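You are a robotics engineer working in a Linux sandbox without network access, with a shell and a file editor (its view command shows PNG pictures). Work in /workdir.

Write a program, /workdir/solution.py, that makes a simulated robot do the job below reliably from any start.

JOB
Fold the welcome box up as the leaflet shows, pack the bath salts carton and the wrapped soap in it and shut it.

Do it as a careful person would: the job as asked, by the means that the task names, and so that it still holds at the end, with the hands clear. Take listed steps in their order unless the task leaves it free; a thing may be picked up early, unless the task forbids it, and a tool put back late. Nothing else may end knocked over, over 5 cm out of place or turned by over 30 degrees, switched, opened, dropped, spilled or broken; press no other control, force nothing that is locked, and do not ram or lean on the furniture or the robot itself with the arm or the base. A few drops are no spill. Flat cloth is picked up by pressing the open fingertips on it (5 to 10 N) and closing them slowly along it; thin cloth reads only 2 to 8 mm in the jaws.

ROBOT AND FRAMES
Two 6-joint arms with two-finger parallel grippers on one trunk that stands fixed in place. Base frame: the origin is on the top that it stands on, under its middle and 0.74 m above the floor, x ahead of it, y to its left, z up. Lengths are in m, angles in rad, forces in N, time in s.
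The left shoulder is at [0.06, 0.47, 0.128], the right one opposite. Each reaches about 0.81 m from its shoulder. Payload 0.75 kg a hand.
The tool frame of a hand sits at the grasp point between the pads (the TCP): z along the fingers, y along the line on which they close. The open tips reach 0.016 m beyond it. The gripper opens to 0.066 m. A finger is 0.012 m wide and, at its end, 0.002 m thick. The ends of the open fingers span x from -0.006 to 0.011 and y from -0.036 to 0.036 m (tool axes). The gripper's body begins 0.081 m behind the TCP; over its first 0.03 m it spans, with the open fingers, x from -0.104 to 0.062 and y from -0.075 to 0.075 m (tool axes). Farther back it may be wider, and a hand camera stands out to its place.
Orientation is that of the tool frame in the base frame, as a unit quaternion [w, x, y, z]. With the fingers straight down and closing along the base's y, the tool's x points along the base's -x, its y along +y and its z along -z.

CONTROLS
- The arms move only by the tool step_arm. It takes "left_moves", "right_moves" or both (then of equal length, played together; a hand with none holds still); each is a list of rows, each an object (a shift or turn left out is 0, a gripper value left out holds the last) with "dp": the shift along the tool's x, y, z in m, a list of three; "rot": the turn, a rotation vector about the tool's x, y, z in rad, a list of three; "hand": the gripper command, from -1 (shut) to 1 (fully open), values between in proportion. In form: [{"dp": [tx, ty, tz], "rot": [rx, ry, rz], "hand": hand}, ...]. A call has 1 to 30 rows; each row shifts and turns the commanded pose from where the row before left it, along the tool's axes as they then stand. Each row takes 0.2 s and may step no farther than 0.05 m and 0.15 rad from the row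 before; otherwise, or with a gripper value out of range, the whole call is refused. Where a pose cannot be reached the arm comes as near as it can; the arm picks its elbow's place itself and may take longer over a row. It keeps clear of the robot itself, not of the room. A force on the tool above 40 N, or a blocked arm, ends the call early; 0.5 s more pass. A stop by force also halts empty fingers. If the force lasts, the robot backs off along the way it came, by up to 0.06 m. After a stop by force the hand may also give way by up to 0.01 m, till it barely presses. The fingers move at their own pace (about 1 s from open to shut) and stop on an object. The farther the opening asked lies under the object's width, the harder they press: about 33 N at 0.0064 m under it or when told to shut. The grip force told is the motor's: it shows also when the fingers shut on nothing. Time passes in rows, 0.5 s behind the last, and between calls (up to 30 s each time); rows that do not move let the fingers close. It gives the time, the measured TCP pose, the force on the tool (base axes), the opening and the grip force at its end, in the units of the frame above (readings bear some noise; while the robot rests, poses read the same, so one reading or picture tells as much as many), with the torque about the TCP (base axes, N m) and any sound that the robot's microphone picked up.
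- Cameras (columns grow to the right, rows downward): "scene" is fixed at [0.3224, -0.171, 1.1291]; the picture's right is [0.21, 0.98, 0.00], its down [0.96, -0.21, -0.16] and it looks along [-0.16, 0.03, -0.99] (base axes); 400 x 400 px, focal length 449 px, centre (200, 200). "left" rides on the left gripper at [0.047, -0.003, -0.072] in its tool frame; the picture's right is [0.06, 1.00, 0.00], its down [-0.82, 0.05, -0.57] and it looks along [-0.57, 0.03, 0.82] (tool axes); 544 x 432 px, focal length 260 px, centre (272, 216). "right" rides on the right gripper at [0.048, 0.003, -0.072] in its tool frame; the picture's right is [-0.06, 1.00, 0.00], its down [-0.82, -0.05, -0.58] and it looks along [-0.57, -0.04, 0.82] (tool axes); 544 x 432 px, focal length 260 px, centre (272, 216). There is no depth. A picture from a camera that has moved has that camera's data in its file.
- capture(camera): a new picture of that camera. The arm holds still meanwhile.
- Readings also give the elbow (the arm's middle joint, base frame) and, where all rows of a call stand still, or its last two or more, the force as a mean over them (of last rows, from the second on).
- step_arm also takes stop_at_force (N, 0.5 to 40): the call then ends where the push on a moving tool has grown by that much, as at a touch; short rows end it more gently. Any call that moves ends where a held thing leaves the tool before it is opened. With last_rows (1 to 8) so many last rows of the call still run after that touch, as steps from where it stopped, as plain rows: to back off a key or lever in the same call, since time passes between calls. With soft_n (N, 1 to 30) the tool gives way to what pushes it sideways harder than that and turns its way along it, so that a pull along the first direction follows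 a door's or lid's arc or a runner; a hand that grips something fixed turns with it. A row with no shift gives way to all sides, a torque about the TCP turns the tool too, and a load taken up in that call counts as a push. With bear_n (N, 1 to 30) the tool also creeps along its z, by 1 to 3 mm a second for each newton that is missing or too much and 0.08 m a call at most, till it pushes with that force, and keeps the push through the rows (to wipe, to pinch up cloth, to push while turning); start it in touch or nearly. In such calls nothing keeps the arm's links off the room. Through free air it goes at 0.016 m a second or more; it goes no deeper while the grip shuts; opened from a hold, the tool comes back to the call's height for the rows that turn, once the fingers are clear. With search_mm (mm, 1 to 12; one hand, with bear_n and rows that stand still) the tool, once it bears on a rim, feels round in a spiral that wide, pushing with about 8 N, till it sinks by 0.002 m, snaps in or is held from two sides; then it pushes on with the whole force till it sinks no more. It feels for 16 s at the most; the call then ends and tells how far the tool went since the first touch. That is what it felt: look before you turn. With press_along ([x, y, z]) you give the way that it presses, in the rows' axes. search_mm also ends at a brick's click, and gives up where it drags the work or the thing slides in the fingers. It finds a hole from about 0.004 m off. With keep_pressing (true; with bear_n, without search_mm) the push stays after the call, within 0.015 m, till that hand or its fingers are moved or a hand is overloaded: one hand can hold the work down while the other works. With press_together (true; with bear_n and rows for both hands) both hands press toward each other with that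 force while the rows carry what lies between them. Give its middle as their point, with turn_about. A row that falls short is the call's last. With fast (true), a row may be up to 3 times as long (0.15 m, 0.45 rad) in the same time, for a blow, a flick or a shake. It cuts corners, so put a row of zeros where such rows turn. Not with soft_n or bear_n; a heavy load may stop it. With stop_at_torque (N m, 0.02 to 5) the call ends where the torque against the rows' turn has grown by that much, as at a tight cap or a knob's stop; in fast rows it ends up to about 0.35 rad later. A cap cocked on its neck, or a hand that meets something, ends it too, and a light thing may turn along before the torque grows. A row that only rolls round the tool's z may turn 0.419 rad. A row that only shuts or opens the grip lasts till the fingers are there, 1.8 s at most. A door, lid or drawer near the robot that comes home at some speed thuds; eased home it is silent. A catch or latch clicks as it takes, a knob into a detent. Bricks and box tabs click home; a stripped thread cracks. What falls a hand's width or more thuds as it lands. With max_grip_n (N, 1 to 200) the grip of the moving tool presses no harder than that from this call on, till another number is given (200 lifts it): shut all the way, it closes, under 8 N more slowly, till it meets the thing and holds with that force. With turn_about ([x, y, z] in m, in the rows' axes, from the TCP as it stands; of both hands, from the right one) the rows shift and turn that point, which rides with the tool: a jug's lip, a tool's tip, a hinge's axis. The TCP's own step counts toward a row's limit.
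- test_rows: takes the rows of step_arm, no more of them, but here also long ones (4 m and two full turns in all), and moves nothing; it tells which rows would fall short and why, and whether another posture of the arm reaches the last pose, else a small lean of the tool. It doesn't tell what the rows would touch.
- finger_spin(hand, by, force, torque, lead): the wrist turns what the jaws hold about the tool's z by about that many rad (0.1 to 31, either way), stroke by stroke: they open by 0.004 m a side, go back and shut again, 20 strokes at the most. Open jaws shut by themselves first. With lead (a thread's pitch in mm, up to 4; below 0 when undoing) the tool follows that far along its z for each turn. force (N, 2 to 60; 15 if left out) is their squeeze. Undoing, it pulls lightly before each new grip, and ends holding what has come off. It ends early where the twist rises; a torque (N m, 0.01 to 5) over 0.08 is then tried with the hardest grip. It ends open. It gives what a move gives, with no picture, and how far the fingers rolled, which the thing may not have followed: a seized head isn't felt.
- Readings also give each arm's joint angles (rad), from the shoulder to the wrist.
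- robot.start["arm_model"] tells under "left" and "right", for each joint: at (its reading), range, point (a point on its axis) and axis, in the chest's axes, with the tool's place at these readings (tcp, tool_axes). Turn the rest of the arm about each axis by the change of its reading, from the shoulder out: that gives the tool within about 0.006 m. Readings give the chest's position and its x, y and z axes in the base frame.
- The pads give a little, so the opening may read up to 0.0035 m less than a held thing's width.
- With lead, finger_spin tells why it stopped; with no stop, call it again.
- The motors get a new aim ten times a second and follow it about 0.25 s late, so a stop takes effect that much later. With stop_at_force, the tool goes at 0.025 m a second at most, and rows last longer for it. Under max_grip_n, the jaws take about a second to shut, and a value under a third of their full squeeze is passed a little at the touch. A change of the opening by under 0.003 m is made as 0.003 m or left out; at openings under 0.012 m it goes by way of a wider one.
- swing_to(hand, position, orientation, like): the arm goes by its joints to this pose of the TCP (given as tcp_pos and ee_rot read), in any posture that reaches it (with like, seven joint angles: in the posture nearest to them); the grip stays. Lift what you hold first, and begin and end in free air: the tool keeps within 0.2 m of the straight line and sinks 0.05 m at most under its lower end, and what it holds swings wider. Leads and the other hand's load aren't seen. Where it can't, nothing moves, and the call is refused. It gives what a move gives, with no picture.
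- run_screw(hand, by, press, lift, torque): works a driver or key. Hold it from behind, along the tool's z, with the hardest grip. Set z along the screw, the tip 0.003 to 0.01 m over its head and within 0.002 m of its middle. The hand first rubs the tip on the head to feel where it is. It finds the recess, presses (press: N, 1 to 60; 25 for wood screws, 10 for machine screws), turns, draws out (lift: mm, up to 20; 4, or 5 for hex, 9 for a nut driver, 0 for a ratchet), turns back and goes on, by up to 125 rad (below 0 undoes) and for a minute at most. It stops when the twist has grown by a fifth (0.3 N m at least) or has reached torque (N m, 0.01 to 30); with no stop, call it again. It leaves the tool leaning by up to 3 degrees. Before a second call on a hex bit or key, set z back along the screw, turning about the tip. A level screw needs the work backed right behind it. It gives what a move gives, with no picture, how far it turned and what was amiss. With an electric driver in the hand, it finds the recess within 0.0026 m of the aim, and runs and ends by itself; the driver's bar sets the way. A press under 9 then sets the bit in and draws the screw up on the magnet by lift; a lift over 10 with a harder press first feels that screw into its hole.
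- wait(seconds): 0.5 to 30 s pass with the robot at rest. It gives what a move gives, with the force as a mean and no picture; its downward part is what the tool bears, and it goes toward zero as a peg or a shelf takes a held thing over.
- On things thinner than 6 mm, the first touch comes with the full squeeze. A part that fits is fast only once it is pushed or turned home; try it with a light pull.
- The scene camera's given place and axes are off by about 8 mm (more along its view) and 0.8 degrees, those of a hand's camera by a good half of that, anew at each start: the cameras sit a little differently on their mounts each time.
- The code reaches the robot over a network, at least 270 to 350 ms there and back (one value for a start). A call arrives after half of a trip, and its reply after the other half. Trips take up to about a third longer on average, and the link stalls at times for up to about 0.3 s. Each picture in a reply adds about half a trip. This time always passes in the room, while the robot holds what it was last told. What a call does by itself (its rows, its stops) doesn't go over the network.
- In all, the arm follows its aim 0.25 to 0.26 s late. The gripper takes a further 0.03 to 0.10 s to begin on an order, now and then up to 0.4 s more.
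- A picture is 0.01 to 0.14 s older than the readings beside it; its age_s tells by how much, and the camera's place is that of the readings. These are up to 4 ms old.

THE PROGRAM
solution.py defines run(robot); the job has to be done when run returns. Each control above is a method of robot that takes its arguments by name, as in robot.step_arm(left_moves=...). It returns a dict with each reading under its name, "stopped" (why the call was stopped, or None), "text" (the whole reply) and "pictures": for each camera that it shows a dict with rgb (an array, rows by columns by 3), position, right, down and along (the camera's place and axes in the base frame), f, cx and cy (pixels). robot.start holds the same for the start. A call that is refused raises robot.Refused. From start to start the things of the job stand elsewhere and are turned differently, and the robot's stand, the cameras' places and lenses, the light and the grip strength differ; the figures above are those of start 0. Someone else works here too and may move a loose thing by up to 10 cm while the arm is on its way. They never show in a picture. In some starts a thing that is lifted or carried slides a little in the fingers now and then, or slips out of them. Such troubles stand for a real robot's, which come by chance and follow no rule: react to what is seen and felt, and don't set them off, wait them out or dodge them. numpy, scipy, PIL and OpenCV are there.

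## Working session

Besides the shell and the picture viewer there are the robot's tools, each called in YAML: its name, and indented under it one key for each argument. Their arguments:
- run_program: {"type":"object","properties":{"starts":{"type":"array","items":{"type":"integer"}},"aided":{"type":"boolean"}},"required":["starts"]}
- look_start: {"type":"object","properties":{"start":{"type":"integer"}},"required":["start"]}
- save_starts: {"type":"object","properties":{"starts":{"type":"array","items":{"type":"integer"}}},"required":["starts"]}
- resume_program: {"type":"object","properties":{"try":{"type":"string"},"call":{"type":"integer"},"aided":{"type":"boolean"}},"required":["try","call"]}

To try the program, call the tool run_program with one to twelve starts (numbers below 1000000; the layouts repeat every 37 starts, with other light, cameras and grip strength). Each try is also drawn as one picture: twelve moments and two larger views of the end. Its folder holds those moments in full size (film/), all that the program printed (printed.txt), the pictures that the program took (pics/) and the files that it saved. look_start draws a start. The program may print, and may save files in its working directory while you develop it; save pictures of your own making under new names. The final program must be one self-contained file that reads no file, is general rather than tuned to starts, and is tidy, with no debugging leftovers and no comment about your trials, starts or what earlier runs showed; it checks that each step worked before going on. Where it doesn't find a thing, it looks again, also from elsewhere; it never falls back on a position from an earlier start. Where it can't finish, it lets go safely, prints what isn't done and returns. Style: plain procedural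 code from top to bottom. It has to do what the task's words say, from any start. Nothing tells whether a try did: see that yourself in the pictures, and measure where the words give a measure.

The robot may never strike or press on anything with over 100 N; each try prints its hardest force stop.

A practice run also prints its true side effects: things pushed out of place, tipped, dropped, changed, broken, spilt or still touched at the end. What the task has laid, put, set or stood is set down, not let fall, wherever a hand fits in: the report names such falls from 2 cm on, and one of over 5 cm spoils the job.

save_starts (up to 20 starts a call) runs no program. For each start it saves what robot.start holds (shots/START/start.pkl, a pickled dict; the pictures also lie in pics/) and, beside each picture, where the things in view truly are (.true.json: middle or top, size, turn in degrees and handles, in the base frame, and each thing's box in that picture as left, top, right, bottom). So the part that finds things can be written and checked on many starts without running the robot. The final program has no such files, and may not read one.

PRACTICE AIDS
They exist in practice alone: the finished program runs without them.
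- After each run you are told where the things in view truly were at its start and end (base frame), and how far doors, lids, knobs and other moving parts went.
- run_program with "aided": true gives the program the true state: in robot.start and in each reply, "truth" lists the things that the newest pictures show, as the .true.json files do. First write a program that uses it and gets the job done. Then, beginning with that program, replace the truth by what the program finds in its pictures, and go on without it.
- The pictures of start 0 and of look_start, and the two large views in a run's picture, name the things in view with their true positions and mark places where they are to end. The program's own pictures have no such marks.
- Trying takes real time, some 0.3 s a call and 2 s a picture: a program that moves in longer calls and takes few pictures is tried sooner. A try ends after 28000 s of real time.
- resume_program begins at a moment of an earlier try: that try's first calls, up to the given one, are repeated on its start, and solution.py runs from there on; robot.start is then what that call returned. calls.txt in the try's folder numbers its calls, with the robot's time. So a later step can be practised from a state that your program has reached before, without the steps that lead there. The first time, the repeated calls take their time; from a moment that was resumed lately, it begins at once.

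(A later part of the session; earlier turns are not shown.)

```bash
cd /workdir && ls && wc -l src/*.py exp/*.py && cat mk.sh
```

```text
cal1.pkl
cal1.py
cal2.pkl
cal2.py
cal3.py
cal4.py
cal5.py
cal6.py
data.py
dump.py
exp
kinfit.py
lg.sh
lib.py
mk.sh
mk0.sh
mos.py
off.py
pics
reach1.py
rect0.py
rect1.py
runs
shots
show.py
solution.py
src
start0
t1.py
t2.py
t3.py
tab.py
tab2.py
tc1.py
tc2.py
tv1.py
v
   110 src/kin.py
    80 src/model.py
   331 src/motion.py
    43 src/setup.py
   294 src/vision.py
    54 exp/dev.py
    63 exp/dev0.py
    33 exp/dev1.py
    63 exp/dev2.py
    18 exp/dev3.py
    33 exp/dev4.py
    16 exp/e1.py
    18 exp/e10.py
    26 exp/e11.py
    34 exp/e12.py
    24 exp/e13.py
    25 exp/e14.py
    19 exp/e15.py
    13 exp/e16.py
    19 exp/e2.py
    19 exp/e3.py
    17 exp/e4.py
    12 exp/e5.py
    21 exp/e6.py
    22 exp/e7.py
    26 exp/e8.py
     7 exp/e9.py
    14 exp/f1.py
     4 exp/f10.py
    14 exp/f11.py
     7 exp/f12.py
     9 exp/f2.py
    20 exp/f3.py
    28 exp/f4.py
    23 exp/f5.py
     9 exp/f6.py
     6 exp/f7.py
     6 exp/f8.py
    13 exp/f9.py
    46 exp/flatfit.py
     7 exp/g1.py
   108 exp/steps0.py
   110 exp/steps1.py
  1864 total
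#!/bin/bash
cat src/kin.py src/model.py src/motion.py src/vision.py src/setup.py exp/dev4.py "$@" > solution.py
```

```bash
cd /workdir && cat src/kin.py src/model.py
```

```text
import numpy as np
import cv2
from scipy.spatial.distance import cdist
from scipy.spatial.transform import Rotation

HANDS = ("left", "right")
EX, EY, EZ = np.eye(3)
SHOULDER = {"left": np.array([0.06, 0.47, 0.128]), "right": np.array([0.06, -0.47, 0.128])}
JOINT_SIGNS = {"left": np.array([-1, 1, 1, -1, 1, -1]), "right": np.ones(6)}
UPPER_ARM, FOREARM, WRIST_TO_TCP = np.array([0.05955, 0, 0.3]), 0.3, 0.1998
JOINT_RANGE = np.array([[-3.05, 3.05], [-1.81, 1.22], [0.035, 3.1], [-3.05, 3.05], [-1.83, 2.19], [-3.05, 3.05]])
FULL_GAP = 0.066
TIP = np.array([0.0025, 0, 0.016])


def rot(v):
    return cv2.Rodrigues(np.asarray(v, float))[0]


def rotvec(R):
    return Rotation.from_matrix(R).as_rotvec()


def unit(v):
    v = np.asarray(v, float)
    return v / np.linalg.norm(v)


def frame(R=np.eye(3), p=(0, 0, 0)):
    T = np.eye(4)
    T[:3, :3], T[:3, 3] = R, p
    return T


def inv(T):
    return frame(T[:3, :3].T, -T[:3, :3].T @ T[:3, 3])


def apply(T, points):
    return np.asarray(points, float) @ T[:3, :3].T + T[:3, 3]


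def turn_about(point, axis, angle):
    R = rot(np.asarray(axis, float) * angle)
    return frame(R, point - R @ point)


def read_pose(reply, hand):
    w, x, y, z = reply[hand + "_ee_rot"]
    return frame(Rotation.from_quat([x, y, z, w]).as_matrix(), reply[hand + "_tcp_pos"])


def read_joints(reply, hand):
    return np.delete(reply[hand + "_joint angles"], 2) * JOINT_SIGNS[hand]


def rz(a):
    c, s = np.cos(a), np.sin(a)
    return np.array([[c, -s, 0], [s, c, 0], [0, 0, 1.0]])


def ry(a):
    c, s = np.cos(a), np.sin(a)
    return np.array([[c, 0, s], [0, 1.0, 0], [-s, 0, c]])


def forward(hand, q):
    R = rz(q[0]) @ ry(q[1])
    p = SHOULDER[hand] + R @ UPPER_ARM
    R = R @ ry(q[2])
    p = p + R[:, 2] * FOREARM
    R = R @ rz(q[3]) @ ry(q[4]) @ rz(q[5])
    return frame(R, p + R[:, 2] * WRIST_TO_TCP)


def wrap(a):
    return (a + np.pi) % (2 * np.pi) - np.pi


def inverse(hand, T, near=None):
    """Joint angles for a tool pose, in the wrist posture closest to `near`."""
    w = T[:3, 3] - T[:3, 2] * WRIST_TO_TCP - SHOULDER[hand]
    upper, bend = np.linalg.norm(UPPER_ARM), np.arctan2(UPPER_ARM[0], UPPER_ARM[2])
    waist = np.arctan2(w[1], w[0])
    elbow = np.arccos(np.clip((w @ w - upper ** 2 - FOREARM ** 2) / (2 * upper * FOREARM), -1, 1))
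    shoulder = np.arctan2(np.hypot(w[0], w[1]), w[2]) - np.arctan2(FOREARM * np.sin(elbow), upper + FOREARM * np.cos(elbow))
    M = (rz(waist) @ ry(shoulder + elbow)).T @ T[:3, :3]
    roll, pitch = np.arctan2(M[1, 2], M[0, 2]), np.arccos(np.clip(M[2, 2], -1, 1))
    if near is not None and abs(wrap(roll - near[3])) > np.pi / 2:
        roll, pitch = wrap(roll + np.pi), -pitch
    N = (rz(roll) @ ry(pitch)).T @ M
    return np.array([waist, shoulder - bend, elbow + bend, roll, pitch, np.arctan2(N[1, 0], N[0, 0])])


def arm_statics(hand, q):
    """The joints' axes and places, and the torque of the arm's own weight about each."""
    waist = rz(q[0])
    upper = waist @ ry(q[1])
    fore = upper @ ry(q[2])
    rolled = fore @ rz(q[3])
    tool_z = (rolled @ ry(q[4]))[:, 2]
    elbow = upper @ UPPER_ARM
    wrist = elbow + fore[:, 2] * FOREARM
    axes = np.array([EZ, waist[:, 1], waist[:, 1], fore[:, 2], rolled[:, 1], tool_z])
    places = np.array([0 * elbow, 0 * elbow, elbow, wrist, wrist, wrist])
    links = ((2, 0.8, 0.75 * elbow), (3, 1.1, elbow + 0.15 * fore[:, 2]), (5, 1.0, wrist + 0.09 * tool_z))
    torque = np.zeros(6)
    for joints, mass, centre in links:
        torque[:joints] += -9.81 * mass * np.cross(axes[:joints], centre - places[:joints])[:, 2]
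    return axes, places + SHOULDER[hand], torque


# ---------------------------------------------------------------- the box
# Box frame: origin under the middle of the floor, x along its length, y toward the lid, z up.

CARD = 0.0016
ITEMS = {"bath salts carton": np.array([0.085, 0.05, 0.017]), "wrapped soap": np.array([0.075, 0.048, 0.018])}


def make_panels():
    """Each panel: name, parent, a point and the axis of its crease, its outline on the flat blank."""
    def mirrored(half):
        return half + [(-x, y) for x, y in half[::-1]]
    notch = [(10.5 * np.sin(a), -112.8 + 10.5 * np.cos(a)) for a in np.radians([12, 38, 64, 90])]
    corner = [(52 + 22 * np.cos(a), 252 + 22 * np.sin(a)) for a in np.radians([0, 22, 45, 68, 90])]
    ear = [(83.3, 58.2), (131.5, 58.2), (135.4, 62.2), (135.4, 95.7), (110.3, 109.9), (83.3, 111.5)]
    wing = [(77.5, 115.4), (85, 116.8), (95, 121.4), (105, 130.3), (115, 143.5), (126.7, 162), (126.7, 201.3),
            (77.5, 218.2)]
    table = [("floor", None, (0, 0), EX, mirrored([(85.7, -56), (85.7, 56)])),
             ("front", "floor", (0, -56), -EX, mirrored(notch + [(83.3, -112.8), (83.3, -56)])),
             ("back", "floor", (0, 56), EX, mirrored([(83.3, 56), (83.3, 112.8)])),
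             ("lid", "back", (0, 112.8), EX, mirrored([(77.5, 112.8), (77.5, 222.6)])),
             ("tuck", "lid", (0, 222.6), EX, mirrored([(74, 222.6)] + corner))]
    for s, side in ((1, "+"), (-1, "-")):
        for name, parent, x, outline in (
                ("front ear", "front", 83.3, [(x, -y) for x, y in ear[::-1]]),
                ("back ear", "back", 83.3, ear),
                ("wing", "lid", 77.5, wing),
                ("outer", "floor", 85.7, [(85.7, -56.8), (142.8, -56.8), (142.8, 56.8), (85.7, 56.8)]),
                ("rim", "outer" + side, 142.8, [(142.8, -54), (147.6, -54), (147.6, 54), (142.8, 54)]),
                ("inner", "rim" + side, 147.6, [(147.6, -53.5), (203.3, -51), (203.3, 51), (147.6, 53.5)])):
            table.append((name + side, parent, (s * x, 0), -s * EY, [(s * x, y) for x, y in outline[::s]]))
    return {name: {"parent": parent, "pivot": np.array([x / 1000, y / 1000, CARD / 2]), "axis": axis,
                   "outline": np.array(outline) / 1000} for name, parent, (x, y), axis, outline in table}


def inside(outline, points):
    a, b = outline, np.roll(outline, -1, 0)
    x, y = points[:, :1], points[:, 1:2]
    crossed = (a[:, 1] > y) != (b[:, 1] > y)
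    at = a[:, 0] + (y - a[:, 1]) * (b[:, 0] - a[:, 0]) / (b[:, 1] - a[:, 1] + 1e-12)
    return (crossed & (x < at)).sum(1) % 2 == 1


def make_edges():
    """Points along the panels' outlines and the floor's slots: panel, place, direction, cut or creased."""
    loops = [(k, panel["outline"]) for k, panel in enumerate(PANELS.values())]
    slot = np.array([(-1.8, -12), (-1.8, 12), (1.8, 12), (1.8, -12)])
    slots = [(0, (slot + (x, y)) / 1000) for x in (-81.3, 81.3) for y in (-29.7, 29.7)]
    rows = []
    for k, outline in loops + slots:
        for a, b in zip(outline, np.roll(outline, -1, 0)):
            count = max(1, round(np.linalg.norm(b - a) / 0.004))
            rows += [(k, *(a + (b - a) * (i + 0.5) / count), CARD / 2, *unit(b - a), 0) for i in range(count)]
    rows = np.array(rows)
    panel, place, along = rows[:, 0].astype(int), rows[:, 1:4], rows[:, 4:]
    beyond = place + 0.0004 * np.cross(along, EZ)
    creased = np.any([inside(outline, beyond) & (panel != k) for k, outline in loops], 0)
    return {"panel": panel, "place": place, "along": along, "creased": creased}


def make_surface(name):
    grid = np.mgrid[-0.21:0.21:0.014, -0.119:0.28:0.014].reshape(2, -1).T
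    grid = grid[inside(PANELS[name]["outline"], grid)]
    return np.r_[np.c_[grid, np.full(len(grid), CARD / 2)], EDGES["place"][EDGES["panel"] == NAMES.index(name)][::2]]


PANELS = make_panels()
NAMES = list(PANELS)
EDGES = make_edges()
SURFACE = {name: make_surface(name) for name in NAMES}


def panel_frames(angles):
    """Where each panel is carried from its place on the flat blank, for fold angles in degrees."""
    frames = {"floor": np.eye(4)}
    for name in NAMES[1:]:
        panel = PANELS[name]
        frames[name] = frames[panel["parent"]] @ turn_about(panel["pivot"], panel["axis"], np.radians(angles.get(name, 0)))
    return frames
```

```bash
cd /workdir && cat src/motion.py
```

```text
# ---------------------------------------------------------------- what is known

class Trouble(Exception):
    """A step did not go as planned."""


link = {"clicks": 0}
arms = {hand: {"offset": np.zeros(6), "lead": np.zeros(6), "push": np.zeros(3),
               "gap": FULL_GAP, "loaded": False} for hand in HANDS}
mounts = dict.fromkeys(HANDS + ("scene",), np.eye(4))
world = {"box": None, "angles": dict.fromkeys(NAMES[1:], 0.0), "table": (-1.0, 1.0),
         "clutter": np.zeros((0, 4)), "items": {}}


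def other(hand):
    return HANDS[hand == "left"]


def sin(degrees):
    return np.sin(np.radians(degrees))


def cos(degrees):
    return np.cos(np.radians(degrees))


def shifted(T, x=0.0, y=0.0, z=0.0):
    return frame(p=(x, y, z)) @ T


def drawn_back(T, distance):
    return T @ frame(p=(0, 0, -distance))


def tool_pose(place, z, x, point=TIP):
    """The tool pose with these axes that has `point` of the tool at `place`."""
    z = unit(z)
    x = unit(np.asarray(x, float) - z * (z @ x))
    R = np.c_[x, np.cross(z, x), z]
    return frame(R, np.asarray(place, float) - R @ point)


# ---------------------------------------------------------------- moving the arms

STIFFNESS = np.array([55, 210, 190, 50, 70, 9.0])
SAG = np.radians([0, 0.12, 0.1, 0.3, 0.2, 0])
FRICTION = np.radians([0.12, 0.13, 0.13, 0.2, 0.2, 0.16])


def act(control, **arguments):
    reply = link["reply"] = getattr(link["robot"], control)(**arguments)
    link["clicks"] += reply["text"].count("click")
    return reply


def motor_joints(hand):
    return inverse(hand, read_pose(link["reply"], hand), read_joints(link["reply"], hand))


def true_pose(hand):
    return forward(hand, motor_joints(hand) + arms[hand]["offset"])


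def aim(hand):
    return forward(hand, arms[hand]["aim"])


def felt_force(hand):
    return np.array(link["reply"][hand + "_contact_force"])


def felt_gap(hand):
    return link["reply"][hand + "_finger_gap"]


def command_for(hand, q):
    """The joint angles to ask for, so that the soft joints come to rest at q."""
    arm = arms[hand]
    arm["lead"] = np.clip(arm["lead"] + (q - arm["aim"]) / 0.002, -1, 1)
    arm["aim"] = q
    axes, places, weight = arm_statics(hand, q)
    torque = np.cross(axes, apply(forward(hand, q), TIP) - places) @ arm["push"]
    return q - arm["offset"] - SAG * weight + (FRICTION + 0.0013 * abs(weight)) * arm["lead"] + torque / STIFFNESS


def swing(hand, q):
    """Go straight through joint space: by the robot's own swing, or row by row where it declines."""
    arm = arms[hand]
    arm["push"] = np.zeros(3)
    stops = np.linspace(arm["aim"], q, int(abs(q - arm["aim"]).max() / 1.3) + 2)
    for start, end in zip(stops, stops[1:]):
        asked = command_for(hand, end)
        T = forward(hand, asked)
        x, y, z, w = Rotation.from_matrix(T[:3, :3]).as_quat()
        try:
            act("swing_to", hand=hand, position=T[:3, 3].tolist(), orientation=[w, x, y, z],
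                like=np.insert(asked * JOINT_SIGNS[hand], 2, 0).tolist())
            arm["sent"] = T
        except link["robot"].Refused:
            arm["aim"] = start
            count = int((abs(end - start) * [16, 16, 16, 11, 11, 11]).sum()) + 2
            move(hand, [forward(hand, p) for p in np.linspace(start, end, count)[1:]], 0.04)
        if link["reply"]["stopped"]:
            take_up_pose(hand)
            raise Trouble(link["reply"]["stopped"])


def take_up_pose(hand):
    """Go on from where the arm really is."""
    arm = arms[hand]
    arm["sent"] = read_pose(link["reply"], hand)
    arm["aim"] = motor_joints(hand) + arm["offset"]
    arm["push"] = np.zeros(3)


def line(A, B, step):
    turn = rotvec(A[:3, :3].T @ B[:3, :3])
    count = int(max(np.linalg.norm(B[:3, 3] - A[:3, 3]) / step, np.linalg.norm(turn) / 0.1)) + 1
    return [frame(A[:3, :3] @ rot(turn * k / count), A[:3, 3] + (B[:3, 3] - A[:3, 3]) * k / count)
            for k in range(1, count + 1)]


def row_to(hand, T):
    arm = arms[hand]
    D = inv(arm["sent"]) @ forward(hand, command_for(hand, inverse(hand, T, arm["aim"])))
    shift, turn = D[:3, 3].round(4), rotvec(D[:3, :3]).round(3)
    arm["sent"] = arm["sent"] @ frame(rot(turn), shift)
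    return {"dp": shift.tolist(), "rot": turn.tolist()}


def grip_value(gap):
    return float(np.clip(2 * gap / FULL_GAP - 1, -1, 1))


def move(hand, poses, step=0.015, gap=None, push=None):
    """Lead the tool through poses, while the opening and the tip's push change evenly to new values."""
    arm = arms[hand]
    path = [aim(hand)]
    for T in poses:
        path += line(path[-1], T, step)
    pushes = np.linspace(arm["push"], arm["push"] if push is None else push, len(path))
    gaps = np.linspace(arm["gap"], arm["gap"] if gap is None else gap, len(path))
    for first in range(1, len(path), 30):
        rows = []
        for T, arm["push"], arm["gap"] in zip(path[first:first + 30], pushes[first:], gaps[first:]):
            rows.append(row_to(hand, T))
            if gap is not None:
                rows[-1]["hand"] = grip_value(arm["gap"])
        try:
            reply = act("step_arm", **{hand + "_moves": rows})
            short = [words for words in ("out of reach", "would meet") if words in reply["text"]]
            reason = reply["stopped"] or " ".join(short)
        except link["robot"].Refused as refusal:
            reason = str(refusal)
        if reason:
            take_up_pose(hand)
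            raise Trouble(reason)


def set_gap(hand, gap):
    if gap != arms[hand]["gap"]:
        arms[hand]["gap"] = gap
        for _ in range(3):
            if not act("step_arm", **{hand + "_moves": [{"hand": grip_value(gap)}]})["stopped"]:
                return
            take_up_pose(hand)


def press_on(hand, T, force):
    """Feel down to a surface near the pose T and bear on it."""
    move(hand, [shifted(T, z=0.009)])
    move(hand, [shifted(T, z=0.004)], 0.002)
    free = felt_force(hand)[2]
    for _ in range(12):
        move(hand, [shifted(aim(hand), z=-0.001)])
        if felt_force(hand)[2] - free > 2.5:
            break
    for _ in range(4):
        missing = force - (felt_force(hand)[2] - free)
        if missing < 1.5:
            break
        move(hand, [aim(hand)], push=arms[hand]["push"] - 0.7 * missing * EZ)


def lift_off(hand, height=0.06):
    move(hand, [shifted(aim(hand), z=0.004)], 0.002, push=np.zeros(3))
    move(hand, [shifted(aim(hand), z=height)], 0.025)


# ---------------------------------------------------------------- keeping clear

BODY = np.array([[(-112, -22, -136), (-60, 22, -95)], [(-62, -15, -135), (-20, 15, -105)],
                 [(20, -12, -92), (62, 12, -64)], [(-22, -75, -111), (22, 75, -81)],
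                 [(-30, -35, -225), (30, 35, -111)]]) / 1000
FINGER = np.array([[(-7, 0, 4), (11, 6, 16)], [(-10, 0, -10), (13, 12, 4)], [(-15, 0, -28), (17, 20, -10)],
                   [(-21, 0, -50), (22, 31, -28)], [(-25, 0, -81), (25, 37, -50)]]) / 1000
LOAD = np.array([[(-55, -27, -10), (55, 27, 32)]]) / 1000
CORNERS = np.array([(i, j, k) for i in (0, 1) for j in (0, 1) for k in (0, 1)])
POST = np.array([(0, 0, z, 0.055 if z < 0.06 else 0.035) for z in np.arange(0, 0.7, 0.025)])


def hand_blocks(gap):
    finger = FINGER + [0, gap / 2, 0]
    return np.concatenate([BODY, finger, finger * [1, -1, 1]])


def block_corners(blocks):
    return (blocks[:, :1] + CORNERS * (blocks[:, 1:] - blocks[:, :1])).reshape(-1, 3)


def balls(points, radius=0.0):
    return np.c_[points, np.full(len(points), radius)]


def link_balls(hand, q):
    places = arm_statics(hand, q)[1]
    return balls(np.r_[np.linspace(places[0], places[2], 7), np.linspace(places[2], places[3], 10)], 0.04)


def arm_balls(hand, q, gap):
    base = balls(SHOULDER[hand] * [1, 1, 0] + np.array([(-0.02, 0, 0.02), (-0.1, 0, 0.02)]), 0.1)
    return np.r_[base, link_balls(hand, q), balls(apply(forward(hand, q), block_corners(hand_blocks(gap))), 0.005)]


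def box_points(box, angles):
    frames = panel_frames(angles)
    return np.concatenate([apply(box @ frames[name], SURFACE[name]) for name in NAMES])


def surroundings(hand):
    partner = arms[other(hand)]
    items = [balls(apply(pose, block_corners(np.array([[-ITEMS[name] / 2, ITEMS[name] / 2]]))))
             for name, pose in world["items"].items()]
    return np.concatenate([POST, world["clutter"], arm_balls(other(hand), partner["aim"], partner["gap"])] + items)


def block_distance(T, blocks, things):
    local = apply(inv(T), things[:, :3])
    close = np.linalg.norm(local - [0, 0, -0.1], axis=1) - things[:, 3] < 0.19
    beyond = abs(local[close, None] - blocks.mean(1)) - abs(blocks[:, 1] - blocks[:, 0]) / 2
    distance = np.linalg.norm(np.maximum(beyond, 0), axis=2) + np.minimum(beyond.max(2), 0)
    return (distance - things[close, 3:]).min(initial=0.06)


def ball_distance(a, b):
    return (cdist(a[:, :3], b[:, :3]) - a[:, 3:] - b[:, 3]).min(initial=1.0)


def clearance(hand, q, gap, things, card, handling=False):
    """The least room round the arm; while it handles the card, its fingers may touch card and table."""
    T = forward(hand, q)
    blocks = np.r_[hand_blocks(gap), LOAD] if arms[hand]["loaded"] else hand_blocks(gap)
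    kept_off = BODY if handling else blocks
    links = link_balls(hand, q)
    low = np.r_[balls(apply(T, block_corners(kept_off))), links]
    over_table = np.max([low[:, 2], world["table"][0] - low[:, 0], low[:, 0] - world["table"][1]], 0) - low[:, 3]
    own = arm_balls(hand, q, gap)[:9]
    return min(over_table.min(), block_distance(T, blocks, np.r_[things, own]), block_distance(T, kept_off, balls(card)),
               ball_distance(links, np.r_[things, balls(card[::4])]))


def joint_paths(hand, poses):
    """The joints' way along poses in either wrist posture, each with its room to the limits."""
    first = inverse(hand, poses[0])
    for start in (first, inverse(hand, poses[0], first + np.pi * np.eye(6)[3])):
        Q = [start]
        for T in poses[1:]:
            Q.append(inverse(hand, T, Q[-1]))
        Q = np.unwrap(Q, axis=0)
        wrists = [np.linalg.norm((drawn_back(T, WRIST_TO_TCP)[:3, 3] - SHOULDER[hand])[:2]) for T in poses]
        yield Q, min((Q - JOINT_RANGE[:, 0]).min(), (JOINT_RANGE[:, 1] - Q).min(), Q[:, 2].min() - 0.45,
                     abs(Q[:, 4]).min() - 0.2, 4 * (min(wrists) - 0.14))


def best_way(hand, options, cards, gap):
    """Of (cost, poses, label) options, the one that the arm follows most freely: score, first joints, label."""
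    things = surroundings(hand)
    ranked = [(min(room / 0.2, 1), cost + 0.02 * abs(Q[0] - arms[hand]["aim"]).max(), Q, label)
              for cost, poses, label in options for Q, room in joint_paths(hand, poses) if room > 0]
    best = (-np.inf, None, None)
    for ease, cost, Q, label in sorted(ranked, key=lambda way: way[1] - way[0]):
        for k, q in enumerate(Q):
            if ease - cost <= best[0] or ease < 0:
                break
            ease = min(ease, clearance(hand, q, gap, things, cards[min(k, len(cards) - 1)], True) / 0.015)
        if ease - cost > best[0] and ease >= 0:
            best = (ease - cost, Q[0], label)
    return best


def travel(hand, q, gap=None):
    """Bring the arm to joint angles q by the lowest way that keeps clear of everything."""
    gap = arms[hand]["gap"] if gap is None else gap
    set_gap(hand, gap)
    start, things = arms[hand]["aim"], surroundings(hand)
    card = box_points(world["box"], world["angles"]) if world["box"] is not None else np.zeros((0, 3))
    rooms = {}

    def room(a, b):
        key = (a.tobytes(), b.tobytes())
        if key not in rooms:
            count = int((abs(b - a) * [20, 20, 20, 8, 8, 5]).max()) + 2
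            rooms[key] = min(clearance(hand, p, gap, things, card) for p in np.linspace(a, b, count))
        return rooms[key]

    def raised(p, by):
        return p - by * np.array([0, 0.7, 0.3, 0, 0, 0])

    enough = min(0.035, room(start, start) - 0.003, room(q, q) - 0.003)
    ways = [[start, q]] + [[start, raised(start, by), raised(q, by), q] for by in (0.2, 0.4, 0.6, 0.85)]
    ways += [[start, raised(start, by), raised(REST[hand], by), raised(q, by), q] for by in (0, 0.3, 0.6)]
    best = (-np.inf, None)
    for way in ways:
        best = max(best, (min(room(a, b) for a, b in zip(way, way[1:])), way), key=lambda pair: pair[0])
        if best[0] >= enough:
            break
    if best[0] < min(0.0, enough):
        raise Trouble("no free way for the %s arm" % hand)
    for p in best[1][1:]:
        if abs(p - arms[hand]["aim"]).max() > 1e-6:
            swing(hand, p)


REST = {hand: inverse(hand, tool_pose([0.22, side * 0.26, 0.33], [0, -side * sin(22), -cos(22)], side * EY))
        for hand, side in (("left", 1), ("right", -1))}


def rest(hand):
    travel(hand, REST[hand])
```

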